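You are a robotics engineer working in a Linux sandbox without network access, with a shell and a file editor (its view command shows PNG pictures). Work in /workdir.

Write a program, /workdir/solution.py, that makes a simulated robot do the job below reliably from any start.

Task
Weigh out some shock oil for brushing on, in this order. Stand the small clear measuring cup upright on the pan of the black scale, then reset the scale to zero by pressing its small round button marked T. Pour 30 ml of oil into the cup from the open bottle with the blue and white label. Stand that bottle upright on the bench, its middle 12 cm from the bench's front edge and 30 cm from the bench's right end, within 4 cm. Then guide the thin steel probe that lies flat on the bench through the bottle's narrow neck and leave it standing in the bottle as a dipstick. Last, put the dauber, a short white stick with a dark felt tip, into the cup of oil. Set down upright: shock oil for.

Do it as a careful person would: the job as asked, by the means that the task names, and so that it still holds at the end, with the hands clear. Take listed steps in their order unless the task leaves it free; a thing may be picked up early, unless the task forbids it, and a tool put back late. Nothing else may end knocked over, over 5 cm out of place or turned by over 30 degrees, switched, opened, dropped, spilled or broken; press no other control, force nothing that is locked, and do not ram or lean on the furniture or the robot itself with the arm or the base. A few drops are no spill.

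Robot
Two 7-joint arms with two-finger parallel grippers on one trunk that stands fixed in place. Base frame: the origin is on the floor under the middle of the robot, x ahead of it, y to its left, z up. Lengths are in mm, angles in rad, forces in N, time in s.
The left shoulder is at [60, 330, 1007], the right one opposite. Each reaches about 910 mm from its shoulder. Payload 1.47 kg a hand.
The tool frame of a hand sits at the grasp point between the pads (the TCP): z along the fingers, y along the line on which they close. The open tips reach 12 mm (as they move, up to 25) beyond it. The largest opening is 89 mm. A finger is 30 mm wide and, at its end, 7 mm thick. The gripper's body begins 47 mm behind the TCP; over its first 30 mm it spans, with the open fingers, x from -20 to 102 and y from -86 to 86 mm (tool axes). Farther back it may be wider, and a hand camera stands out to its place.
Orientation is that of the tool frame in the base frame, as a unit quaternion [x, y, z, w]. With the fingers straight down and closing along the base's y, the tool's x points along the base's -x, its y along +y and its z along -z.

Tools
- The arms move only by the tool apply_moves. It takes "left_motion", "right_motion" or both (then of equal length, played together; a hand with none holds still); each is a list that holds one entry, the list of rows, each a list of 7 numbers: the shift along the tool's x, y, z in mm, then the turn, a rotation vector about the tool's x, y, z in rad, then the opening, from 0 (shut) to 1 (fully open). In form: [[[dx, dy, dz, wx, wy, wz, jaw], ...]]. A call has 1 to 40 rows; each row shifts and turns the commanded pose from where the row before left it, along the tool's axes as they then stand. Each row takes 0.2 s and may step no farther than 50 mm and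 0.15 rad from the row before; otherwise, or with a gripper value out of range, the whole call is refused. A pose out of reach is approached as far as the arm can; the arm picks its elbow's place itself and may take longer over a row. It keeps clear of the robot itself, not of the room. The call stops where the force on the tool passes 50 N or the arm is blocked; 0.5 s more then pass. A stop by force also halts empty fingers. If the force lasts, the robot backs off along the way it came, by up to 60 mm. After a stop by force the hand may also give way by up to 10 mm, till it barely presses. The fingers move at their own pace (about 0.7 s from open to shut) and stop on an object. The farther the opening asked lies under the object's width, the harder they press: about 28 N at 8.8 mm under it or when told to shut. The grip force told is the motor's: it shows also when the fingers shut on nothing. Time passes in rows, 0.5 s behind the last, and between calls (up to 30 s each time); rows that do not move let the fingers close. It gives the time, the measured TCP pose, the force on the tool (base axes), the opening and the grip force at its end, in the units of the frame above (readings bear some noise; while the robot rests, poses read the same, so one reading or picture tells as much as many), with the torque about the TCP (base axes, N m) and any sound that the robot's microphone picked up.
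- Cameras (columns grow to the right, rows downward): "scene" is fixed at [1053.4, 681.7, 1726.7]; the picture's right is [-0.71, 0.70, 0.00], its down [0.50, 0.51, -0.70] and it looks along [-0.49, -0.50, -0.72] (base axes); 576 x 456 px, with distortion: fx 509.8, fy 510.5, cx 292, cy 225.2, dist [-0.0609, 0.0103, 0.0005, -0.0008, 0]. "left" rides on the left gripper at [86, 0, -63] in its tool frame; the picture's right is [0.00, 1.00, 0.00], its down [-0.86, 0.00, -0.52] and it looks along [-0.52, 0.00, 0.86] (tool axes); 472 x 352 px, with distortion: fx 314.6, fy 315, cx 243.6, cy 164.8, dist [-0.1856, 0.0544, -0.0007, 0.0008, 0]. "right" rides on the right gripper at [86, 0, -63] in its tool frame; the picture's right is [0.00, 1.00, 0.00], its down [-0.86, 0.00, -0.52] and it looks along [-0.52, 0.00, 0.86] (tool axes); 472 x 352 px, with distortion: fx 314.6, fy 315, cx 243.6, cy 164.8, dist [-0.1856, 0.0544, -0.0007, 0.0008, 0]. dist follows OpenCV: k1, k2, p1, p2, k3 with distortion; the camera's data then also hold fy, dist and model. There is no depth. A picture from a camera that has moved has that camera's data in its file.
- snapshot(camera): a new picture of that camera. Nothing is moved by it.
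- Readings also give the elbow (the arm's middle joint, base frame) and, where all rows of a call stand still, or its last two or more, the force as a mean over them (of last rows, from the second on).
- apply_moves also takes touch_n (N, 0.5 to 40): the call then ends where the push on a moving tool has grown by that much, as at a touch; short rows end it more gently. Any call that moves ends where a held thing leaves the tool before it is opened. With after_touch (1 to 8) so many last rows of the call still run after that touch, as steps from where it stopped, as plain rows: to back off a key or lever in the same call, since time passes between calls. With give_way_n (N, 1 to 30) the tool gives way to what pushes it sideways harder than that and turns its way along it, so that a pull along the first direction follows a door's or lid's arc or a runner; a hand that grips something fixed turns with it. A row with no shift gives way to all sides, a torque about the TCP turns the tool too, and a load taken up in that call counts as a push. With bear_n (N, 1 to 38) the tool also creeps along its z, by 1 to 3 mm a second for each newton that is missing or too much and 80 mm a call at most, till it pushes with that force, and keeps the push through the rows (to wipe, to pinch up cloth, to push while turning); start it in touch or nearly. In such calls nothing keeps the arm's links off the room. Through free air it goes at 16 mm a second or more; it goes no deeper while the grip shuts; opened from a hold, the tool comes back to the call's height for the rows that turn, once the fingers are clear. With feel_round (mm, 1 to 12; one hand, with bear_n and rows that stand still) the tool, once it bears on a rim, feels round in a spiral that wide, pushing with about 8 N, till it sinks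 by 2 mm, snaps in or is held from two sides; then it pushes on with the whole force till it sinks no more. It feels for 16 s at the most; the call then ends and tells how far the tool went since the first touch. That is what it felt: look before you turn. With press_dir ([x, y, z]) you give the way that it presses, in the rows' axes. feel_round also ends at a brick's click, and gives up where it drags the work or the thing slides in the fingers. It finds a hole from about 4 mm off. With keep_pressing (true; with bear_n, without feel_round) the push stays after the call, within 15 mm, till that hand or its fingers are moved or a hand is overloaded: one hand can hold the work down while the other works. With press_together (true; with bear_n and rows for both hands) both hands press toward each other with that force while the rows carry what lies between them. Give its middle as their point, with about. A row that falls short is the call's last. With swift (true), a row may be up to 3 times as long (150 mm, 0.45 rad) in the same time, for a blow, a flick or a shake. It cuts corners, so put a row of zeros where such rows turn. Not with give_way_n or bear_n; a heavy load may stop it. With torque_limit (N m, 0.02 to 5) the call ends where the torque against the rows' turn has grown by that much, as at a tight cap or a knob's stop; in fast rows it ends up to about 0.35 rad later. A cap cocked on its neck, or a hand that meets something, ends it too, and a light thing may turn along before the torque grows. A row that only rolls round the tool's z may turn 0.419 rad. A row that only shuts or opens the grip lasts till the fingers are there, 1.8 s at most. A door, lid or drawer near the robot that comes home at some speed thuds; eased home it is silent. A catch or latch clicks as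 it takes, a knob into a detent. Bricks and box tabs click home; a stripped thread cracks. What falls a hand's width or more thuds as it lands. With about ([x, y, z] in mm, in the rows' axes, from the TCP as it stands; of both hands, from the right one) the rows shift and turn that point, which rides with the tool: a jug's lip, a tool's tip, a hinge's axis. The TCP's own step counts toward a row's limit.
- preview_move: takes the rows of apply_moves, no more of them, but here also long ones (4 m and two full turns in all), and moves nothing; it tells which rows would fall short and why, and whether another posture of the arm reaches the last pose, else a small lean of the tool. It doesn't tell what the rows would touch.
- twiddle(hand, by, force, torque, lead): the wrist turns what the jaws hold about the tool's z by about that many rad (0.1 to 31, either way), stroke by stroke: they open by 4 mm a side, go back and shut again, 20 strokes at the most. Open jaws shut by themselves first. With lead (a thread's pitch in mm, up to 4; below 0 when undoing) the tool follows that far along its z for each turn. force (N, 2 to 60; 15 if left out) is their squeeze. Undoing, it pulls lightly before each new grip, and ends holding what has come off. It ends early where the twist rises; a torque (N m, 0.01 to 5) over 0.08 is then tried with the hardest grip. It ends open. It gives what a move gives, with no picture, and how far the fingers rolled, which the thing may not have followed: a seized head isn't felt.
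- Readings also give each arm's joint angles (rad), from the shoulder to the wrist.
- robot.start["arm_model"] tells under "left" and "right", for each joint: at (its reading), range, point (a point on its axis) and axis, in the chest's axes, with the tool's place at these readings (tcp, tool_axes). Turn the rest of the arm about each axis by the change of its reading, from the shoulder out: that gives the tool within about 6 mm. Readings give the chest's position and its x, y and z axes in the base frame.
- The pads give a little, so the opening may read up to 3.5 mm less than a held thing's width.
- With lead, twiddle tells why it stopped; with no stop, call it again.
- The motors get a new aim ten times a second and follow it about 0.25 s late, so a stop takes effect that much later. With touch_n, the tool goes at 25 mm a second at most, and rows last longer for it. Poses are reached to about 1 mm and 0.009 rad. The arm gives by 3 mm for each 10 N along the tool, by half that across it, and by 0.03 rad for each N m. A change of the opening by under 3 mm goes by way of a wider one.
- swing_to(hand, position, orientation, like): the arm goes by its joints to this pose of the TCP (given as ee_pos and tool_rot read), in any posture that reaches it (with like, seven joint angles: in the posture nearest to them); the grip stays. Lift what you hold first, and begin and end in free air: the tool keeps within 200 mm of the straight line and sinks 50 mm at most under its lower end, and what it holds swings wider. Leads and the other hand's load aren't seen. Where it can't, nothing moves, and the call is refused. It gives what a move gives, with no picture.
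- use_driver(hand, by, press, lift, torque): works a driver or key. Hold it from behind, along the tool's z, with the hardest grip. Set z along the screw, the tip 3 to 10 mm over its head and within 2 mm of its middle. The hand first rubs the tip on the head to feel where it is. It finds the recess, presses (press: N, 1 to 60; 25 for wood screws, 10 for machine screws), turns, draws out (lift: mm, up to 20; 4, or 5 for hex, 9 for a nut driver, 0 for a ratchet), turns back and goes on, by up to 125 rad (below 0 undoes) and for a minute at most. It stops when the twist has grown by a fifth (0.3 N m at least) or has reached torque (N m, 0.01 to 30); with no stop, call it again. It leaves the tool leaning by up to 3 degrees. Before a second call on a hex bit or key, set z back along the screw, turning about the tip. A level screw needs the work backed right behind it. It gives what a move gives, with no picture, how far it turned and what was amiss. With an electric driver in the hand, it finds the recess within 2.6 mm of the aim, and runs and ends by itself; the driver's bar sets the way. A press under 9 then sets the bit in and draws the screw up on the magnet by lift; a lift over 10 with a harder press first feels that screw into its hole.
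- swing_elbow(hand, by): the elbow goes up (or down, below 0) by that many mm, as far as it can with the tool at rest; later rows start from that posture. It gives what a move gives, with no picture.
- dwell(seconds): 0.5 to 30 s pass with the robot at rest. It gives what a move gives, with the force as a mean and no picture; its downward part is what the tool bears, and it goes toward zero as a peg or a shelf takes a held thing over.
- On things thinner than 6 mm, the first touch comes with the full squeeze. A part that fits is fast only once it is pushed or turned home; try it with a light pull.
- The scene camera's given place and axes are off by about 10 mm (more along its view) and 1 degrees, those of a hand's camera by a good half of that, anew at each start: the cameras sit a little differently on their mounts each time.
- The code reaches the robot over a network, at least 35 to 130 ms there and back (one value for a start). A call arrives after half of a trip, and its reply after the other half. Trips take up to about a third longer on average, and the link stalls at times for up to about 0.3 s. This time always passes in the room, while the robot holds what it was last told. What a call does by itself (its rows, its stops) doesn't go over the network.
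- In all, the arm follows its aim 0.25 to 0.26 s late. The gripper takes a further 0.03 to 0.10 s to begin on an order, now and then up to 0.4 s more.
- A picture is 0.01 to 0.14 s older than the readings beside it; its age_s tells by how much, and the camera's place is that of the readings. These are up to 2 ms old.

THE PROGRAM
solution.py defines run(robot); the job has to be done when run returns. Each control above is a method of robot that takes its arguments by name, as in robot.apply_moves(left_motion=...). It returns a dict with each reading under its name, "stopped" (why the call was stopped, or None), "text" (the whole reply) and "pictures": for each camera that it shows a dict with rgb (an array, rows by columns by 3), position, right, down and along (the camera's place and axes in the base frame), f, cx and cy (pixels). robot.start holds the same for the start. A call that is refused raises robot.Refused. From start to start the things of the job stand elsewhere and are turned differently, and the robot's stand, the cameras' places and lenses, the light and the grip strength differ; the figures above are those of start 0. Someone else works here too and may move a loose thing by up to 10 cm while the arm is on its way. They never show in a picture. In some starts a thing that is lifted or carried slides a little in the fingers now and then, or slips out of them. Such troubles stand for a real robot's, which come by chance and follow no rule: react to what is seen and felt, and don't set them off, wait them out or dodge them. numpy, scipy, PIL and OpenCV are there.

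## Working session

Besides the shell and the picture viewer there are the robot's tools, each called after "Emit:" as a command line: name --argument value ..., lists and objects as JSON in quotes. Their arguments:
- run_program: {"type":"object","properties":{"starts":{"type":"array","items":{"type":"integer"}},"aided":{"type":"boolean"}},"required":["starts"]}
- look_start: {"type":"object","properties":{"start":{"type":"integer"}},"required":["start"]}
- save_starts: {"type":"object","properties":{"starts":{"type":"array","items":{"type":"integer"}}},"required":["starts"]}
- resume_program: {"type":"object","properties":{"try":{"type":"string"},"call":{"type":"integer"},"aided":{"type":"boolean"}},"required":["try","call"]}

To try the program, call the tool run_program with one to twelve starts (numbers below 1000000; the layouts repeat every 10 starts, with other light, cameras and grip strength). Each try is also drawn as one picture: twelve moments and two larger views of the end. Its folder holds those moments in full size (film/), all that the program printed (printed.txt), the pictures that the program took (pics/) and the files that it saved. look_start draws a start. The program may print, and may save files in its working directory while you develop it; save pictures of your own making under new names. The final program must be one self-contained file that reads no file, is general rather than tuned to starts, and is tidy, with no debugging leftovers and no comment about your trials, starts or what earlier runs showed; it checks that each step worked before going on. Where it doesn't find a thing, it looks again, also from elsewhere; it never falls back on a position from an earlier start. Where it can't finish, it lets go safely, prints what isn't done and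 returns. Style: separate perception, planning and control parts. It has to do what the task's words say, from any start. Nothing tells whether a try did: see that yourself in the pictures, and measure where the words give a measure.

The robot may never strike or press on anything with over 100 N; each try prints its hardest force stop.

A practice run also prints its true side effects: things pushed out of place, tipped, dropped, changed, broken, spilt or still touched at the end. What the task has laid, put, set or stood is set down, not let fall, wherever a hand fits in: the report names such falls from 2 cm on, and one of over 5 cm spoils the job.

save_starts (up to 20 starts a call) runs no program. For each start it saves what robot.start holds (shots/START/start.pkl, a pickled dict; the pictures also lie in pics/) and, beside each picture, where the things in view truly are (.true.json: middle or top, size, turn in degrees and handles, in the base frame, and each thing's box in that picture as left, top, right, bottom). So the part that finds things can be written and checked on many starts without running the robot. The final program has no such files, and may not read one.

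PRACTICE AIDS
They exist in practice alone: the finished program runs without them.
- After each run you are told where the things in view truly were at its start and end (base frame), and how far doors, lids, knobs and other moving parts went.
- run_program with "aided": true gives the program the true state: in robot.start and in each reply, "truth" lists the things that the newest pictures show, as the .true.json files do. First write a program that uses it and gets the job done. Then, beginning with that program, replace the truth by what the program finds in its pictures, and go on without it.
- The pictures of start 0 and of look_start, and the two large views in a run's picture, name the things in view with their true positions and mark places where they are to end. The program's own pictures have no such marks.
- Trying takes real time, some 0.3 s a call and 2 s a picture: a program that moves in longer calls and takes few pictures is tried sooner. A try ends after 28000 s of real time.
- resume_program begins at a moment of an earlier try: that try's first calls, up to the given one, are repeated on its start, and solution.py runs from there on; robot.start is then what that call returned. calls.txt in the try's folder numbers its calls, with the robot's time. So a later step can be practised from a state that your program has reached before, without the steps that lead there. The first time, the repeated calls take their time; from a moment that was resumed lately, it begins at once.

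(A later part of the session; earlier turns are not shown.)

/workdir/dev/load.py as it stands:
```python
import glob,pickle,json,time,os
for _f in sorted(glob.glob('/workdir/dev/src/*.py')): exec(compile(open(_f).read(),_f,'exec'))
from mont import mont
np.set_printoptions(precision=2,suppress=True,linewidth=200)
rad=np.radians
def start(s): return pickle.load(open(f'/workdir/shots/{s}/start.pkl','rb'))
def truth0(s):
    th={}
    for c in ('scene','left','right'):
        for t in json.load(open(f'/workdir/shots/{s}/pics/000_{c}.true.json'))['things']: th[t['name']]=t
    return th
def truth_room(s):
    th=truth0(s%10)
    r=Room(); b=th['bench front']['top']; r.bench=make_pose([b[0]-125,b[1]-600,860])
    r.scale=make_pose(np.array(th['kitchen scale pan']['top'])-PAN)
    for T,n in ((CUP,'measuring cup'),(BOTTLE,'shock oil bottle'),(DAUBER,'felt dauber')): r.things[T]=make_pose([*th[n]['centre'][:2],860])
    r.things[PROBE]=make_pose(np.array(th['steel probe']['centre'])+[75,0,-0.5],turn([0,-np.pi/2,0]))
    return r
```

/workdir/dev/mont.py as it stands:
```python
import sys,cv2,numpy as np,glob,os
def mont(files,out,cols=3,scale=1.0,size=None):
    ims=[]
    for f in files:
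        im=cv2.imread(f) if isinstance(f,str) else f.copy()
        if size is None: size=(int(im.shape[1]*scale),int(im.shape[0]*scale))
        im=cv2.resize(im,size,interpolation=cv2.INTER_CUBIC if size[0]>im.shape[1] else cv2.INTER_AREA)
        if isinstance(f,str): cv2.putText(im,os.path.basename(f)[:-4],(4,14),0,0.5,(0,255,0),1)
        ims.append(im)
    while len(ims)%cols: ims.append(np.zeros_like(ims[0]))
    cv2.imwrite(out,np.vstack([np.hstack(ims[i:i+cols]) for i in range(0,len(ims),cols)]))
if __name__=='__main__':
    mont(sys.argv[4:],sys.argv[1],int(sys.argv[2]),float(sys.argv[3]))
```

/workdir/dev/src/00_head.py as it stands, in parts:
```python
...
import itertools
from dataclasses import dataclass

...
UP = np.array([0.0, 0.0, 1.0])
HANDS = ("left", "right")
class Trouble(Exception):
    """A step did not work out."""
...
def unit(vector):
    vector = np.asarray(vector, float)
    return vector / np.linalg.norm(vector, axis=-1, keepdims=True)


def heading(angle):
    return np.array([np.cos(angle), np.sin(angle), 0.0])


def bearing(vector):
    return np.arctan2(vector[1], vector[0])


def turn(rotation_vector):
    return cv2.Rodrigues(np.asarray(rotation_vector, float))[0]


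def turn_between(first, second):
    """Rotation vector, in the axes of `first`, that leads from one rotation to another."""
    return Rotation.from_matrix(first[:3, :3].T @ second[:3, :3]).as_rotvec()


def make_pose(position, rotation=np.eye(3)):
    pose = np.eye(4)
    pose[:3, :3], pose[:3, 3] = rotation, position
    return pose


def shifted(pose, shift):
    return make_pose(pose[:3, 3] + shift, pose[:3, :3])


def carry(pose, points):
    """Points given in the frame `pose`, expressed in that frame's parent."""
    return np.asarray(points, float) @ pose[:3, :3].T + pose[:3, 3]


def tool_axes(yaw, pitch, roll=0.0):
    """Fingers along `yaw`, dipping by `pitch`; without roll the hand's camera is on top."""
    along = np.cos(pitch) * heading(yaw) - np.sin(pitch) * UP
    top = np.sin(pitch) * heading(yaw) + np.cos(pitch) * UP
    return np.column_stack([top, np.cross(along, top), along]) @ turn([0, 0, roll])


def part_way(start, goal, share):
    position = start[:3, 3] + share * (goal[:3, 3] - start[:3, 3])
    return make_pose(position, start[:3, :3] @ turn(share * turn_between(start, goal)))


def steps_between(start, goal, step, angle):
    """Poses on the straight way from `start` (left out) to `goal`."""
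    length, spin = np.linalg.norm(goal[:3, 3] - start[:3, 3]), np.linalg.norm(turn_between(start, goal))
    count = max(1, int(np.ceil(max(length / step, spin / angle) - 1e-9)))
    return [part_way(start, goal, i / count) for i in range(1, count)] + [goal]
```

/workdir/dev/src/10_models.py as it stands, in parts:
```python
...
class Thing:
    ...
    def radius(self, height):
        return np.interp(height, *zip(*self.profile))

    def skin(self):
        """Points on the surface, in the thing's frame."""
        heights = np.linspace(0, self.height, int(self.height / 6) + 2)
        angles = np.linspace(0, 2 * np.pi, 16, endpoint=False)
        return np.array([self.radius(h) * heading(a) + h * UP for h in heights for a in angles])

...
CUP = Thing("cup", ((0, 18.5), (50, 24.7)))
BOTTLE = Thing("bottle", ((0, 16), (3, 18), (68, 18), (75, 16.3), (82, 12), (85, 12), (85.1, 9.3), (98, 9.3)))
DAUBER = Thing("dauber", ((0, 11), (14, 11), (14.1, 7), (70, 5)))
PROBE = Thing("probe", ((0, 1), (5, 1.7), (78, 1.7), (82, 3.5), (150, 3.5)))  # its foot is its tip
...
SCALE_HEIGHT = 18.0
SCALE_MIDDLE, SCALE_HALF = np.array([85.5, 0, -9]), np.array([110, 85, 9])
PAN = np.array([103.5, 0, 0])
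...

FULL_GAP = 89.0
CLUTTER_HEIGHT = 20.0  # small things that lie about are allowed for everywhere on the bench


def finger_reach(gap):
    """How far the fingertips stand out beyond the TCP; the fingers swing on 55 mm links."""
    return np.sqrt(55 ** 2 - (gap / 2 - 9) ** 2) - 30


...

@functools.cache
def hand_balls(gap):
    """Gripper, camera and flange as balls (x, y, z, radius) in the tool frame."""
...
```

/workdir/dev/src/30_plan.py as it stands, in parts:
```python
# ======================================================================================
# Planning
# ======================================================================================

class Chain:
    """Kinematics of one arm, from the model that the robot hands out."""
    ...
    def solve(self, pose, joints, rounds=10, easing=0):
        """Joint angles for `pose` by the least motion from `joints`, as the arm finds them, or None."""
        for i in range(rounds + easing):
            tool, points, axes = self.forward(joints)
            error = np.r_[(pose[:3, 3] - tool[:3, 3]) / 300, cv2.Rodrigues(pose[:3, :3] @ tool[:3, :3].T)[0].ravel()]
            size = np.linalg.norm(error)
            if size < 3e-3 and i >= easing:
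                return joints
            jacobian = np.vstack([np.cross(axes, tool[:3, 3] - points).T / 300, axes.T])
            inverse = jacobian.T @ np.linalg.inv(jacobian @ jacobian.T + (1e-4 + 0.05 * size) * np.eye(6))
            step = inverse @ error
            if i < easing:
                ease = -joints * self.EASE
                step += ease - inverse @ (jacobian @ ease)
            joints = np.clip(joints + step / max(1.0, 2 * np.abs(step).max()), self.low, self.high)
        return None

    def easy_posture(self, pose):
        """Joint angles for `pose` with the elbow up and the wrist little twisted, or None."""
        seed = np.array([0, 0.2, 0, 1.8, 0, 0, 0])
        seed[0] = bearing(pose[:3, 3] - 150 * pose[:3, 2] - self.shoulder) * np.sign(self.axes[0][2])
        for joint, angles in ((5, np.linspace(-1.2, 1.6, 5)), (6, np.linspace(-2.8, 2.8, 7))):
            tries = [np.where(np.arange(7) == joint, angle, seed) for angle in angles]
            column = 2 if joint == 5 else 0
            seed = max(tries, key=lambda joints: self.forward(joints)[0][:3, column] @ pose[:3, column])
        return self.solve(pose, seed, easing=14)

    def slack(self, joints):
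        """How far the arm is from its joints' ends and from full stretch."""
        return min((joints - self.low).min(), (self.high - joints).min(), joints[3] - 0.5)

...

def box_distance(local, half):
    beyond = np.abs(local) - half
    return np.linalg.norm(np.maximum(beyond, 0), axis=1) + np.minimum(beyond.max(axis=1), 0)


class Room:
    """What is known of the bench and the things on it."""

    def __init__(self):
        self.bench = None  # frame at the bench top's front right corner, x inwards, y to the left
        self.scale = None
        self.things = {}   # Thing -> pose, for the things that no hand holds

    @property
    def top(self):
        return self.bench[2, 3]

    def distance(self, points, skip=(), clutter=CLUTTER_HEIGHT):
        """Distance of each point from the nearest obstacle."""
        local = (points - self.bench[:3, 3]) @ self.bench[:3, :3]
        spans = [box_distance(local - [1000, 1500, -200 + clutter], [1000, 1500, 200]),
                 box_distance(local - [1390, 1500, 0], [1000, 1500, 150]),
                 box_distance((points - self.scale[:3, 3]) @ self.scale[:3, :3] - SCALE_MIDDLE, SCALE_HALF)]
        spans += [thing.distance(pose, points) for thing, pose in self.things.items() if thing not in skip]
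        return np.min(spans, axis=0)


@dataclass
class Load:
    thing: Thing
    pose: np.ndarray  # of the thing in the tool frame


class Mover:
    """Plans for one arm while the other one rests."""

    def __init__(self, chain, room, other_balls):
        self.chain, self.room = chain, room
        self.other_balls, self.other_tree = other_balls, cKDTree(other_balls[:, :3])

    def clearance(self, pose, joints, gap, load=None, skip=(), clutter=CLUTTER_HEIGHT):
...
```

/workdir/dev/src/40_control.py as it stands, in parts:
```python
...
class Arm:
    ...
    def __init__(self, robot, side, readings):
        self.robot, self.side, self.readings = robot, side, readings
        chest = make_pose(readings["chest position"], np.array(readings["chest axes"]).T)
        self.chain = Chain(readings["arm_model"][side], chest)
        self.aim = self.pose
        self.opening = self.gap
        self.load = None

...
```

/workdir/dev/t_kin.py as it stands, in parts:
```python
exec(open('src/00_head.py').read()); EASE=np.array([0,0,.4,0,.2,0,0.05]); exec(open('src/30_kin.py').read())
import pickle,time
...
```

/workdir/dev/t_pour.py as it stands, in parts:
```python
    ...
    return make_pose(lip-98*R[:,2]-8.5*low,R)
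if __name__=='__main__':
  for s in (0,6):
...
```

View /workdir/tmp/m.png

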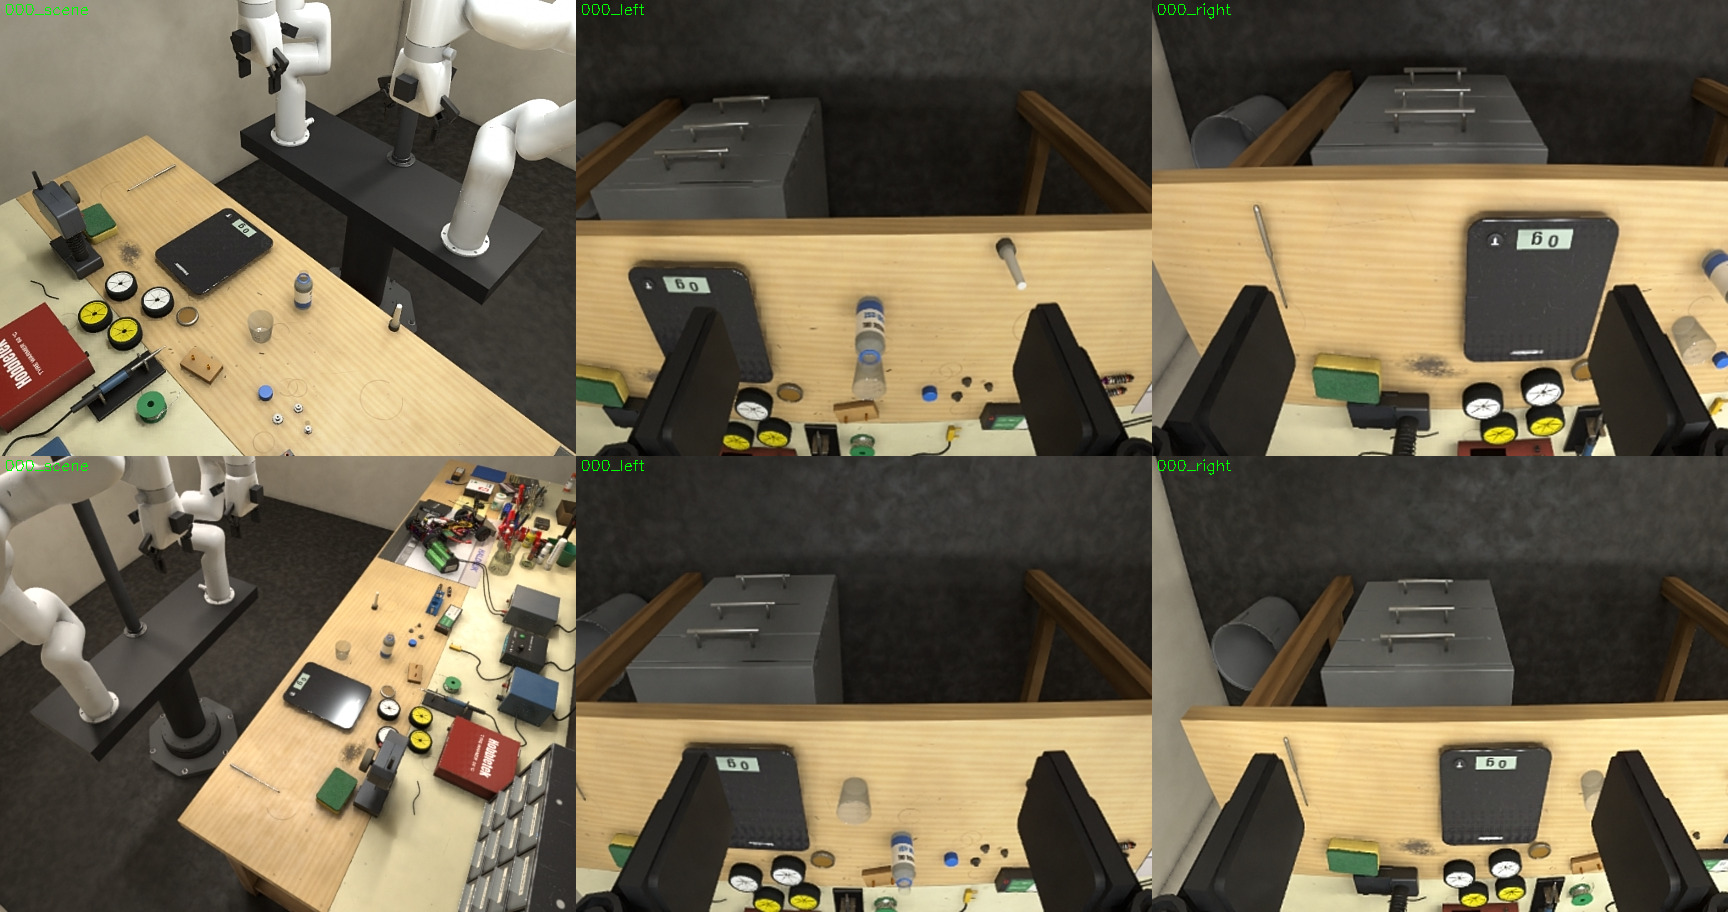

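```bash
cd /workdir/dev; cat t_probe.py | head -50; cat t_disp.py | head -60; cat > t_swing.py <<'E'
exec(open('load.py').read())
for run in ('006_start0','007_start0'):
    log=pickle.load(open(f'/workdir/runs/{run}/log.pkl','rb')); t=0
    for n,tag,k,r in log:
        if n=='swing_to':
            print(run,k['hand'],round(r['t']-t,1),np.array(k['like']),np.array(r[k['hand']+'_joint angles'])-k['like'])
        t=r.get('t',t)
    print(r.keys())
s=start(0); print(np.array(s['arm_model']['left']['range']))
print(len(hand_balls(89)))
E
python3 t_swing.py
```

```text
from cam0 import *
cr=np.load('../tmp/corr0_right.npy')
P=[p for c,t,p in pics('003_start0') if c=='right']
ims=[]
for p in P[:2]:
    v=View(p,cr); s=8
    xs=np.arange(490,660,1/s); ys=np.arange(-335,-305,1/s)
    X,Y=np.meshgrid(xs,ys); im=v.sample(np.stack([X,Y,np.full_like(X,863)],-1))[...,::-1].copy()
    for x in range(490,660,10): cv2.putText(im,str(x),((x-490)*s,12),0,0.4,(0,0,255),1); cv2.line(im,((x-490)*s,14),((x-490)*s,60),(0,0,255),1)
    for y in range(-335,-305,5): cv2.line(im,(0,(y+335)*s),(30,(y+335)*s),(0,0,255),1)
    ims.append(im)
# hand from the side
cl=np.load('../tmp/corr0_left.npy')
log=pickle.load(open('/workdir/runs/003_start0/log.pkl','rb'))
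row=[]
for i in (17,19,22):
    im=log[i][2]['pictures']['right']['rgb'][:150,:220,::-1]
    row.append(cv2.resize(im,(453,309),interpolation=cv2.INTER_CUBIC))
r=np.hstack(row); ims.append(cv2.resize(r,(ims[0].shape[1],309)))
cv2.imwrite('../tmp/m.png',np.vstack(ims))
from load import *
for s in range(20):
    st=start(s); T=truth_room(s).scale[:3,3]; out=[]
    for c,p in st['pictures'].items():
        t=time.time(); g=find_display(View(p),(700,1050))
        out.append(f'{c} -' if g is None else f'{c} {np.round(g.frame[:3,3]-T)} {np.degrees(bearing(g.frame[:3,0])):.0f} n{len(g.pixels)}')
    print(s,' | '.join(out),round(time.time()-t,2))
import cam0
for h in HANDS:
    S=[find_display(View(p),(830,930)) for c,t,p in cam0.pics('004_start0','cal') if c==h]
    print([s and len(s.pixels) for s in S]); S=[s for s in S if s]
    t=time.time(); f,m,e=fit_scale(S,S[0].frame); print(f[:3,3],m*[1,1,1,100,100,100],e,time.time()-t)
006_start0 right 3.3 [ 0.2  -0.54 -0.02  2.22  0.05  1.12 -0.19] [ 0.02  0.   -0.02  0.   -0.   -0.    0.  ]
006_start0 left 3.4 [ 0.16  0.12  0.    1.74  0.01  0.85 -0.02] [-0. -0.  0.  0. -0. -0.  0.]
dict_keys(['stopped', 'text', 'taken', 'truth', 'pictures'])
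007_start0 right 3.3 [ 0.2  -0.54 -0.02  2.22  0.05  1.12 -0.19] [-0. -0. -0.  0.  0. -0. -0.]
007_start0 left 3.4 [ 0.16  0.12  0.    1.74  0.01  0.85 -0.02] [ 0.  0. -0. -0.  0.  0.  0.]
dict_keys(['stopped', 'text', 'taken', 'truth', 'pictures'])
[[-3.05  3.05]
 [-2.02  2.06]
 [-3.05  3.05]
 [-0.05  3.16]
 [-3.05  3.05]
 [-1.66  3.11]
 [-3.05  3.05]]
947
```

```bash
cd /workdir/dev; python3 - <<'E'
s=open('src/30_plan.py').read()
head=s[:s.index('def box_distance')]
head=head.replace('# Planning\n','# Planning: the arms and the room\n')
new='''def box_distance(local, half):
    beyond = np.abs(local) - half
    return np.linalg.norm(np.maximum(beyond, 0), axis=1) + np.minimum(beyond.max(axis=1), 0)


class Room:
    """What is known of the bench and the things on it."""

    def __init__(self, scale):
        self.scale = scale
        self.things = {}  # Thing -> pose, for the things that no hand holds
        self.clutter = BOTTLE.height  # height kept free everywhere; lowered once the things are found

    @property
    def top(self):
        return self.scale[2, 3] - SCALE_HEIGHT

    def by_scale(self, points):
        return (points - self.scale[:3, 3]) @ self.scale[:3, :3]

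    def grounded(self, points):
        """The points, put down on the scale or on the bench."""
        on_scale = np.all(np.abs(self.by_scale(points) - SCALE_MIDDLE)[..., :2] < SCALE_HALF[:2], axis=-1)
        return points * [1, 1, 0] + (self.top + SCALE_HEIGHT * on_scale)[..., None] * UP

    def distance(self, points, skip, clutter):
        """Distance of each point from the nearest obstacle."""
        local = self.by_scale(points)
        spans = [points[:, 2] - self.top - clutter, box_distance(local - SCALE_MIDDLE, SCALE_HALF),
                 box_distance(local - [1000 + CROWDED_FROM, 0, 0], [1000, 2000, 140])]
        spans += [thing.distance(pose, points) for thing, pose in self.things.items() if thing not in skip]
        return np.min(spans, axis=0)


class Cloud:
    """An obstacle made of balls."""

    def __init__(self, balls):
        self.radii, self.tree = np.append(balls[:, 3], 0), cKDTree(balls[:, :3])

    def distance(self, points):
        spans, nearest = self.tree.query(points, k=4, distance_upper_bound=200)
        return (spans - self.radii[nearest]).min(axis=1)


@dataclass
class Load:
    thing: Thing
    pose: np.ndarray  # of the thing in the tool frame

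    def tool_pose(self, pose):
        """Where the tool must be for the thing to be at `pose`."""
        return pose @ np.linalg.inv(self.pose)


@dataclass
class Way:
    """Straight moves through `corners`, as simulated."""
    corners: list
    joints: np.ndarray  # at the end
    clearance: float
    slack: float

    @property
    def merit(self):
        return min(self.clearance, 20) / 20 + min(self.slack, 0.4) / 0.4


@dataclass(frozen=True)
class Mover:
    """Checks the moves of one arm while the other one rests."""
    chain: Chain
    room: Room
    other: Cloud
    gap: float
    load: Load
    clutter: float
    skip: tuple = ()

    def but(self, **changes):
        return replace(self, **changes)

    def balls(self, pose, joints):
        """Hand, arm and load as balls in the base frame."""
        hand = hand_balls(round(self.gap))
        balls = [np.c_[carry(pose, hand[:, :3]), hand[:, 3]]]
        if joints is not None:
            balls.append(self.chain.balls(joints))
        if self.load is not None:
            balls.append(np.pad(carry(pose @ self.load.pose, self.load.thing.skin()), ((0, 0), (0, 1))))
        return np.vstack(balls)

    def clearance(self, pose, joints):
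        """Least distance from the room and, less a margin, from the other arm."""
        balls = self.balls(pose, joints)
        sparse = np.vstack([balls[::7], balls[balls[:, 3] > 20]])
        return min((self.room.distance(balls[:, :3], self.skip, self.clutter) - balls[:, 3]).min(),
                   (self.other.distance(sparse[:, :3]) - sparse[:, 3]).min() - 20)

    def follow(self, joints, start, corners, least=-np.inf):
        """The way through `corners`, or None if the arm cannot keep to it with `least` clearance."""
        clearance = slack = np.inf
        for before, goal in zip([start] + corners, corners):
            for pose in steps_between(before, goal, 20, 0.09):
                previous, joints = joints, self.chain.solve(pose, joints)
                if joints is None or np.abs(joints - previous).max() > 0.4:
                    return None
                clearance = min(clearance, self.clearance(pose, joints))
                slack = min(slack, self.chain.slack(joints))
                if clearance < least:
                    return None
        return Way(corners, joints, clearance, slack)

    def route(self, joints, start, goal):
        """The lowest clear way to `goal`, or None."""
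        wanted = min(22, self.clearance(start, joints) - 1.5, max(self.clearance(goal, None) - 1.5, 3))
        level = max(start[2, 3], goal[2, 3])
        for rise in (None, 0, 30, 60, 100, 150):
            corners = [goal]
            if rise is not None:
                corners = [shifted(pose, (level + rise - pose[2, 3]) * UP) for pose in (start, goal)] + corners
            way = self.follow(joints, start, corners, wanted)
            if way and way.slack > min(0.08, self.chain.slack(joints) - 0.02):
                return way
        return None

    def swing_clearance(self, joints, goal_joints):
        between = np.linspace(joints, goal_joints, 16)
        return min(self.clearance(self.chain.forward(angles)[0], angles) for angles in between)

    def sees(self, eye, targets):
        """True if neither the other arm nor a thing is between `eye` and the targets."""
        lines = np.linspace(eye[None], targets, 30)[:-1].reshape(-1, 3)
        spans = [thing.distance(pose, lines) for thing, pose in self.room.things.items() if thing not in self.skip]
        return np.min(spans + [self.other.distance(lines) - 4]) > 2

'''
open('src/30_plan.py','w').write(head+new)
s=open('src/00_head.py').read()
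s=s.replace('import dataclass','import dataclass, replace')
open('src/00_head.py','w').write(s)
s=open('src/10_models.py').read()
s=s.replace('''    def skin(self):''','''    @functools.cache
    def skin(self):''')
s=s.replace('''FULL_GAP = 89.0
CLUTTER_HEIGHT = 20.0  # small things that lie about are allowed for everywhere on the bench
''','''CLUTTER_HEIGHT = 20.0  # small things that lie about are allowed for everywhere on the bench
CROWDED_FROM = 335.0   # this far behind the display the bench is full of tall things

FULL_GAP = 89.0
''')
open('src/10_models.py','w').write(s)
E
cat > src/32_steps.py <<'E'

# ======================================================================================
# Planning: looks, grasps, set-downs and the pour
# ======================================================================================

@dataclass(frozen=True)
class Look:
    """A wish for a picture. Angles are degrees; the yaw counts from the arm's own direction."""
    yaw: float
    pitch: float
    distance: float
    roll: float = 0.0
    spot: tuple = (0.0, -0.15)  # where the target is to show: tangents to the right and down


def plan_look(mover, camera, target, wish, spread=np.zeros((1, 3))):
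    """The tool pose nearest to `wish` from which `camera` sees `target + spread`, or None."""
    outward = bearing(target - mover.chain.shoulder)
    changes = itertools.product((0, -15, 15, -30, 30, -50, 50), (0, 12, -10, 25), (0, 35, 70, 120))
    for yaw, pitch, farther in sorted(changes, key=lambda change: np.abs(change) @ [1, 1.1, 0.45]):
        axes = tool_axes(outward + np.radians(wish.yaw + yaw), *np.radians([wish.pitch + pitch, wish.roll]))
        sight = carry(camera, (wish.distance + farther) * unit([*wish.spot, 1]))
        pose = make_pose(target - axes @ sight, axes)
        if mover.clearance(pose, None) < 22 or not mover.sees(carry(pose, camera[:3, 3]), target + spread):
            continue
        joints = mover.chain.easy_posture(pose)
        if joints is not None and mover.chain.slack(joints) > 0.15 and mover.clearance(pose, joints) >= 22:
            return pose
    return None


@dataclass(frozen=True)
class Grip:
    """How a thing is taken."""
    height: float   # of the TCP over the thing's foot
    pitches: tuple  # degrees, the best first
    gap: float      # for the approach
    opening: float  # asked for while holding
    width: float    # that the fingers read while holding
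    release: float  # opening that sets the thing free


GRIPS = {
    CUP: Grip(47, (65, 75, 55, 85), 76, 42, 48, 70),
    BOTTLE: Grip(46, (27, 35, 45), 80, 20, 35, 70),
    DAUBER: Grip(77, (78, 88, 68), 50, 0, 9.5, 30),
    PROBE: Grip(122, (90,), 34, 0, 6, 30),
}


def approach_start(grasp, room):
    """Where the hand waits, above all things, before it goes down to `grasp`."""
    dip = min(np.pi / 2, np.arcsin(-np.clip(grasp[2, 2], -1, 1)) + np.radians(25))
    rise = room.top + BOTTLE.height + 50 - grasp[2, 3]
    return shifted(grasp, max(rise, 50) * (UP - heading(bearing(grasp[:3, 2])) / np.tan(dip)))


def grasp_choices(thing, pose, outward):
    """Tool poses that take the thing, each with what speaks against it."""
    grip = GRIPS[thing]
    middle = carry(pose, grip.height * UP)
    if thing is PROBE:
        level = middle + (finger_reach(grip.width) - PROBE.radius(grip.height) + 0.8) * UP
        for against, along in ((0, pose[:3, 2]), (0.3, -pose[:3, 2])):
            yield make_pose(level, tool_axes(bearing(along), np.pi / 2)), against
        return
    for aside, (rank, pitch) in itertools.product(np.radians(np.arange(-105, 106, 15)), enumerate(grip.pitches)):
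        axes = tool_axes(outward + aside, np.radians(pitch))
        ahead = 14 * axes[:, 2] * [1, 1, 0] if thing is DAUBER else 0
        yield make_pose(middle - ahead, axes), 0.12 * rank + 0.15 * aside ** 2


def plan_grasps(mover, thing):
    """Clear ways down to a grasp on the thing, the best first."""
    pose = mover.room.things[thing]
    mover = mover.but(gap=GRIPS[thing].gap, clutter=-30 if thing is PROBE else 0, skip=(thing,))
    rated = []
    for grasp, against in grasp_choices(thing, pose, bearing(pose[:3, 3] - mover.chain.shoulder)):
        start = approach_start(grasp, mover.room)
        joints = mover.chain.easy_posture(start)
        way = None if joints is None else mover.follow(joints, start, [start, grasp], least=4)
        if way and way.slack > 0.08:
            rated.append((against - way.merit, way))
    return [way for _, way in sorted(rated, key=lambda entry: entry[0])]


def upright(load, foot, yaw):
    """Tool pose that holds the load upright on `foot`, with the hand turned to `yaw`."""
    pose = load.tool_pose(np.eye(4))
    return make_pose(foot, turn((yaw - bearing(np.cross(pose[:3, 1], UP))) * UP)) @ pose


def plan_set_down(mover, joints, start, foot, hover, into=()):
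    """The way to a pose that holds the load `hover` above `foot`, with a clear way down, or None."""
    outward = bearing(foot - mover.chain.shoulder)
    below = mover.but(load=None, gap=GRIPS[mover.load.thing].release, clutter=0, skip=into)
    rated = []
    for aside in np.radians(np.arange(-90, 91, 15)):
        goal = upright(mover.load, foot, outward + aside)
        above = shifted(goal, hover * UP)
        easy = mover.chain.easy_posture(above)
        down = None if easy is None else below.follow(easy, above, [goal, withdrawn(goal, mover.room)], least=4)
        if down:
            spin = np.linalg.norm(turn_between(start, goal))
            rated.append((0.15 * aside ** 2 + 0.15 * spin - down.merit, above, goal))
    for _, above, goal in sorted(rated, key=lambda entry: entry[0]):
        way = mover.route(joints, start, above)
        down = way and below.follow(way.joints, above, [goal], least=4)
        if down and down.slack > 0.05:
            return way
    return None


def withdrawn(pose, room):
    """Where the open hand goes when it has let go at `pose`."""
    return shifted(pose, -60 * pose[:3, 2]) if pose[2, 2] > -0.2 else approach_start(pose, room)


@dataclass(frozen=True)
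class Pour:
    """The bottle tilts towards `azimuth`, from an upright pose with the hand turned to `yaw`."""
    azimuth: float
    yaw: float

    READY, STEEPEST = 40.0, 104.0  # degrees of tilt

    def pose(self, load, cup, degrees):
        """Tool pose that holds the bottle's lip over the cup."""
        tilt, forward = np.radians(degrees), heading(self.azimuth)
        above = np.interp(degrees, (40, 55, 70, 85, 100), (62, 40, 22, 15, 11))
        short = np.interp(degrees, (40, 55, 70, 100), (26, 14, 9, 6))
        lip = cup[:3, 3] + (CUP.height + above) * UP - short * forward
        standing = upright(load, -BOTTLE.height * UP - BOTTLE.radius(BOTTLE.height) * forward, self.yaw)
        return make_pose(lip, turn(tilt * np.cross(UP, forward))) @ standing

    def sweep(self, load, cup):
        return [self.pose(load, cup, degrees) for degrees in np.linspace(self.READY, self.STEEPEST, 9)]


def plan_pours(mover, joints, start):
    """Pours that the arm can reach from `start` and go through with, the best first."""
    cup = mover.room.things[CUP]
    outward = bearing(cup[:3, 3] - mover.chain.shoulder)
    inward = -np.sign(mover.chain.shoulder[1])
    close = mover.but(skip=(CUP,), clutter=10)
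    rated = []
    for aside, across in itertools.product(np.radians([-20, -5, 10, 25, 40, 55]), np.radians([30, 45, 60, 75])):
        pour = Pour(outward + inward * (aside + across), outward + inward * aside)
        first, *rest = pour.sweep(mover.load, cup)
        easy = mover.chain.easy_posture(first)
        tilting = None if easy is None else close.follow(easy, first, rest, least=8)
        if tilting:
            rated.append((0.2 * (aside - 0.5) ** 2 + 0.4 * (across - 0.9) ** 2 - tilting.merit, pour))
    for _, pour in sorted(rated, key=lambda entry: entry[0]):
        first, *rest = pour.sweep(mover.load, cup)
        way = mover.route(joints, start, first)
        tilting = way and close.follow(way.joints, first, rest, least=8)
        if tilting and tilting.slack > 0.1:
            yield pour, way

E
cat > t_plan.py <<'E'
exec(open('load.py').read())
def truth_room(s):
    th=truth0(s%10)
    r=Room(make_pose(np.array(th['kitchen scale pan']['top'])-PAN)); r.clutter=20
    b=th['bench front']['top']; r.corner=np.array([b[0]-125,b[1]-600,860.])
    for T,n in ((CUP,'measuring cup'),(BOTTLE,'shock oil bottle'),(DAUBER,'felt dauber')): r.things[T]=make_pose([*th[n]['centre'][:2],860])
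    r.things[PROBE]=make_pose(np.array(th['steel probe']['centre'])+[75,0,0.5],turn([0,-np.pi/2,0]))
    return r
def chains(s):
    st=start(s); chest=make_pose(st["chest position"], np.array(st["chest axes"]).T)
    return {h:Chain(st['arm_model'][h],chest) for h in HANDS}
def rest(ch):
    side=np.sign(ch.shoulder[1]); return make_pose(ch.shoulder+[360,side*40,110],tool_axes(0,rad(60)))
def yp(p): return (round(np.degrees(bearing(np.cross(p[:3,1],UP)))),round(np.degrees(np.arcsin(-p[2,2]))))
def sim(room,C,verbose=True):
    def mover(h):
        o=C['left' if h=='right' else 'right']; p=rest(o); j=o.easy_posture(p)
        b=Mover(o,room,None,89,None,20).balls(p,j)
        return Mover(C[h],room,Cloud(b),89,None,20)
    out=[]; pan=carry(room.scale,PAN)
    def take(h,T):
        m=mover(h); W=plan_grasps(m,T)
        if not W: raise Trouble('grasp '+T.name)
        w=W[0]; g=w.corners[-1]; load=Load(T,np.linalg.inv(g)@room.things.pop(T))
        out.append(f'{T.name}: n{len(W)} {yp(g)} c{w.clearance:.0f} s{w.slack:.2f}')
        m=m.but(load=load,gap=GRIPS[T].width); up=shifted(g,45*UP); j=m.follow(w.joints,g,[up]).joints
        return m,j,up
    def put(m,j,p,foot,hover,into=()):
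        w=plan_set_down(m,j,p,foot,hover,into)
        if not w: raise Trouble('put '+m.load.thing.name)
        out.append(f'-> {yp(w.corners[-1])} k{len(w.corners)} s{w.slack:.2f} |'); room.things[m.load.thing]=make_pose(foot)
    try:
        put(*take('left',CUP),pan,30)
        m,j,p=take('left',BOTTLE)
        pw=next(plan_pours(m,j,p),None)
        if pw is None: raise Trouble('pour')
        pour,w=pw; out.append(f'pour {np.degrees(pour.yaw):.0f},{np.degrees(pour.azimuth):.0f} k{len(w.corners)}')
        goal=room.corner+[120,300,0]
        put(m,w.joints,w.corners[-1],goal,45)
        put(*take('right',PROBE),goal+3*UP,125,(BOTTLE,))
        put(*take('left',DAUBER),pan+2*UP,70,(CUP,))
    except Trouble as e: out.append('FAIL '+str(e))
    return ' '.join(out)
if __name__=='__main__':
    for s in range(10):
        t=time.time(); print(s,sim(truth_room(s),chains(s)),round(time.time()-t,1))
E
python3 t_plan.py
```

```text
0 cup: n56 (141, 65) c24 s1.18 -> (60, 65) k1 s0.47 | bottle: n45 (140, 27) c26 s0.43 FAIL pour 5.9
1 cup: n28 (-171, 75) c18 s0.86 FAIL put cup 2.8
2 cup: n60 (166, 65) c25 s1.18 FAIL put cup 3.0
3 cup: n35 (141, 65) c19 s0.98 -> (60, 65) k1 s0.47 | bottle: n24 (-113, 27) c26 s0.81 FAIL pour 7.3
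4 cup: n51 (169, 65) c25 s0.90 FAIL put cup 3.9
5 cup: n57 (172, 65) c25 s1.21 FAIL put cup 3.8
6 cup: n56 (165, 65) c25 s1.21 FAIL put cup 3.4
7 cup: n5 (171, 75) c13 s0.53 FAIL put cup 3.0
8 cup: n54 (137, 65) c19 s1.09 FAIL put cup 3.7
9 cup: n25 (169, 75) c21 s0.65 FAIL put cup 3.5
```

```bash
cd /workdir/dev; python3 - <<'E'
s=open('src/32_steps.py').read()
s=s.replace("yaw - bearing(np.cross(pose[:3, 1], UP))","yaw - tool_yaw(pose)")
open('src/32_steps.py','w').write(s)
s=open('src/00_head.py').read()
s=s.replace('''def part_way(''','''def tool_yaw(pose):
    return bearing(np.cross(UP, pose[:3, 1]))


def part_way(''')
open('src/00_head.py','w').write(s)
s=open('t_plan.py').read()
s=s.replace("bearing(np.cross(p[:3,1],UP))","tool_yaw(p)")
open('t_plan.py','w').write(s)
E
python3 t_plan.py
```

```text
0 cup: n56 (-39, 65) c24 s1.18 -> (-30, 65) k1 s1.23 | bottle: n45 (-40, 27) c26 s0.43 pour -55,-100 k3 -> (-44, 27) k3 s0.80 | probe: n1 (0, 90) c31 s0.98 -> (-76, 0) k3 s0.36 | dauber: n45 (9, 78) c52 s0.73 -> (0, 78) k3 s0.69 | 12.3
1 cup: n28 (9, 75) c18 s0.86 -> (6, 75) k1 s0.80 | bottle: n33 (12, 27) c26 s0.61 pour -49,-94 k1 -> (-39, 27) k3 s1.16 | probe: n1 (0, 90) c31 s1.20 FAIL put probe 9.3
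2 cup: n60 (-14, 65) c25 s1.18 -> (-13, 65) k1 s0.98 | bottle: n27 (-11, 27) c26 s0.96 pour -53,-98 k1 -> (-42, 27) k3 s1.06 | probe: n1 (0, 90) c31 s1.19 FAIL put probe 9.2
3 cup: n35 (-39, 65) c19 s0.98 -> (-30, 65) k1 s1.12 | bottle: n24 (67, 27) c26 s0.81 pour -55,-100 k1 -> (-44, 27) k3 s1.12 | probe: n1 (0, 90) c31 s0.99 -> (-76, 0) k3 s0.35 | dauber: n45 (-6, 78) c52 s0.87 -> (-15, 78) k3 s0.74 | 11.8
4 cup: n51 (-11, 65) c25 s0.90 -> (-9, 65) k1 s1.00 | bottle: n39 (-6, 27) c26 s0.53 pour -49,-94 k1 -> (-39, 27) k3 s1.21 | probe: n1 (0, 90) c31 s1.20 FAIL put probe 9.1
5 cup: n57 (-8, 65) c25 s1.21 -> (-9, 65) k1 s1.10 | bottle: n27 (-7, 27) c26 s0.93 pour -49,-94 k1 -> (-39, 27) k3 s1.21 | probe: n1 (0, 90) c31 s1.20 FAIL put probe 9.9
6 cup: n56 (-15, 65) c25 s1.21 -> (-11, 65) k1 s0.67 | bottle: n27 (-7, 27) c26 s1.03 pour -51,-96 k1 -> (-40, 27) k3 s0.83 | probe: n1 (0, 90) c31 s1.02 FAIL put probe 8.4
7 cup: n5 (-9, 75) c13 s0.53 -> (-13, 75) k3 s0.61 | bottle: n22 (-41, 27) c26 s0.71 pour -53,-98 k1 -> (-42, 27) k3 s0.96 | probe: n1 (0, 90) c31 s1.19 FAIL put probe 8.6
8 cup: n54 (-43, 65) c19 s1.09 -> (-37, 65) k1 s0.83 | bottle: n24 (-18, 27) c26 s1.16 pour -47,-92 k1 -> (-37, 27) k3 s0.96 | probe: n1 (0, 90) c31 s1.00 FAIL put probe 8.3
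9 cup: n25 (-11, 75) c21 s0.65 -> (-9, 75) k1 s0.82 | bottle: n39 (-6, 27) c26 s0.53 pour -49,-94 k1 -> (-39, 27) k3 s1.21 | probe: n1 (0, 90) c31 s1.20 FAIL put probe 9.2
```

```bash
cd /workdir/dev; python3 - <<'E'
s=open('src/30_plan.py').read()
s=s.replace('''                ease = -joints * self.EASE
''','''                ease = -joints * self.EASE + 3 * (np.clip(joints, self.low + 0.3, self.high - 0.3) - joints)
''')
old=s[s.index("    def easy_posture(self, pose):"):s.index("    def slack(self")]
new='''    def easy_postures(self, pose):
        """Joint angles for `pose` with the elbow up and the wrist little twisted: none, one, or one each way round."""
        seed = np.array([0, 0.2, 0, 1.8, 0, 0, 0])
        seed[0] = bearing(pose[:3, 3] - 150 * pose[:3, 2] - self.shoulder) * np.sign(self.axes[0][2])
        for joint, angles in ((5, np.linspace(-1.2, 1.6, 5)), (6, np.linspace(-2.8, 2.8, 7))):
            tries = [np.where(np.arange(7) == joint, angle, seed) for angle in angles]
            column = 2 if joint == 5 else 0
            seed = max(tries, key=lambda joints: self.forward(joints)[0][:3, column] @ pose[:3, column])
        seeds = [seed] + [seed * [1, 1, 1, 1, 1, 1, -1]] * int(abs(seed[6]) > 2.7)
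        postures = [self.solve(pose, seed, easing=16) for seed in seeds]
        return [joints for joints in postures if joints is not None]

'''
s=s.replace(old,new)
s=s.replace('''    corners: list
    joints: np.ndarray  # at the end
''','''    corners: list
    first_joints: np.ndarray
    joints: np.ndarray
''')
s=s.replace('''        clearance = slack = np.inf
        for before''','''        first_joints, clearance, slack = joints, np.inf, np.inf
        for before''')
s=s.replace("return Way(corners, joints,","return Way(corners, first_joints, joints,")
s=s.replace('''    def route(self''','''    def easy_ways(self, corners, least):
        """The clear ways through `corners` that begin at the first one in an easy posture."""
        if self.clearance(corners[0], None) < least:
            return []
        ways = [self.follow(joints, corners[0], corners, least) for joints in self.chain.easy_postures(corners[0])]
        return [way for way in ways if way and way.slack > 0.1]

    def route(self''')
open('src/30_plan.py','w').write(s)

s=open('src/32_steps.py').read()
s=s.replace('''    """The tool pose nearest to `wish` from which `camera` sees `target + spread`, or None."""''','''    """The place nearest to `wish` from which `camera` sees `target + spread`, or None."""''')
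old=s[s.index("        if mover.clearance(pose, None) < 22"):s.index("@dataclass(frozen=True)\nclass Grip")]
new='''        if mover.sees(carry(pose, camera[:3, 3]), target + spread):
            for way in mover.easy_ways([pose], least=22):
                return way
    return None


'''
s=s.replace(old,new)
s=s.replace('''        for against, along in ((0, pose[:3, 2]), (0.3, -pose[:3, 2])):
            yield make_pose(level, tool_axes(bearing(along), np.pi / 2)), against
''','''        yield make_pose(level, tool_axes(bearing(pose[:3, 2]), np.pi / 2)), 0
''')
old=s[s.index("        start = approach_start(grasp, mover.room)"):s.index("    return [way for _, way in sorted")]
s=s.replace(old,'''        for way in mover.easy_ways([approach_start(grasp, mover.room), grasp], least=4):
            rated.append((against - way.merit, way))
''')
s=s.replace("foot, hover, into=()):","foot, hover, into=(), favoured=0.0):")
old=s[s.index("        easy = mover.chain.easy_posture(above)"):s.index("    for _, above, goal in sorted")]
s=s.replace(old,'''        for down in below.easy_ways([above, goal, withdrawn(goal, mover.room)], least=4):
            spin = np.linalg.norm(turn_between(start, goal))
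            rated.append((0.3 * (aside - favoured) ** 2 + 0.1 * spin - down.merit, above, goal))
''')
old=s[s.index("        first, *rest = pour.sweep(mover.load, cup)\n        easy"):s.index("            rated.append((0.2 * (aside - 0.5)")]
s=s.replace(old,'''        for tilting in close.easy_ways(pour.sweep(mover.load, cup), least=8):
''')
open('src/32_steps.py','w').write(s)
s=open('t_plan.py').read()
s=s.replace("o.easy_posture(p)","o.easy_postures(p)[0]")
s=s.replace("def take(h,T):","def take(h,T,k=0):").replace("w=W[0];","w=W[k];").replace("s{w.slack:.2f}')\n        m=m","s{w.slack:.2f} '+(str(w.joints) if T is PROBE else ''))\n        m=m")
s=s.replace("def put(m,j,p,foot,hover,into=()):","def put(m,j,p,foot,hover,into=(),fav=0):").replace("hover,into)\n","hover,into,fav)\n").replace("125,(BOTTLE,))","125,(BOTTLE,),0.5)")
open('t_plan.py','w').write(s)
E
python3 t_plan.py
```

```text
0 cup: n56 (-39, 65) c24 s1.18  -> (-30, 65) k1 s1.23 | bottle: n45 (-40, 27) c26 s0.43  pour -55,-100 k3 -> (-44, 27) k3 s0.80 | FAIL grasp probe 9.3
1 cup: n27 (9, 75) c18 s0.86  -> (-9, 75) k1 s0.85 | bottle: n33 (12, 27) c26 s0.61  pour -49,-94 k1 -> (-39, 27) k3 s1.19 | FAIL grasp probe 9.1
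2 cup: n58 (-14, 65) c25 s1.18  -> (-28, 65) k1 s1.00 | bottle: n27 (-11, 27) c26 s0.96  pour -53,-98 k1 -> (-42, 27) k3 s1.06 | FAIL grasp probe 8.3
3 cup: n35 (-39, 65) c19 s0.98  -> (-30, 65) k1 s1.12 | bottle: n24 (67, 27) c26 s0.81  pour -55,-100 k1 -> (-44, 27) k3 s1.12 | FAIL grasp probe 8.5
4 cup: n51 (-11, 65) c25 s0.90  -> (-24, 65) k1 s1.00 | bottle: n39 (-6, 27) c26 s0.53  pour -49,-94 k1 -> (-39, 27) k3 s1.21 | FAIL grasp probe 8.8
5 cup: n57 (-8, 65) c25 s1.21  -> (-9, 65) k1 s1.10 | bottle: n27 (-7, 27) c26 s0.93  pour -49,-94 k1 -> (-39, 27) k3 s1.21 | FAIL grasp probe 8.6
6 cup: n56 (-15, 65) c25 s1.21  -> (-26, 65) k1 s0.71 | bottle: n27 (-7, 27) c26 s1.03  pour -51,-96 k1 -> (-40, 27) k3 s0.83 | FAIL grasp probe 8.7
7 cup: n5 (-9, 75) c13 s0.53  -> (-13, 75) k3 s0.61 | bottle: n22 (-41, 27) c26 s0.71  pour -53,-98 k1 -> (-42, 27) k3 s0.95 | FAIL grasp probe 8.3
8 cup: n54 (-43, 65) c19 s1.09  -> (-37, 65) k1 s0.83 | bottle: n24 (-18, 27) c26 s1.16  pour -47,-92 k1 -> (-37, 27) k3 s0.95 | probe: n1 (180, 90) c31 s0.10 [-0.2   0.44  0.36  1.73 -0.18  1.01 -2.92] FAIL put probe 9.5
9 cup: n25 (-11, 75) c21 s0.65  -> (-24, 75) k1 s0.82 | bottle: n39 (-6, 27) c26 s0.53  pour -49,-94 k1 -> (-39, 27) k3 s1.21 | FAIL grasp probe 9.0
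```

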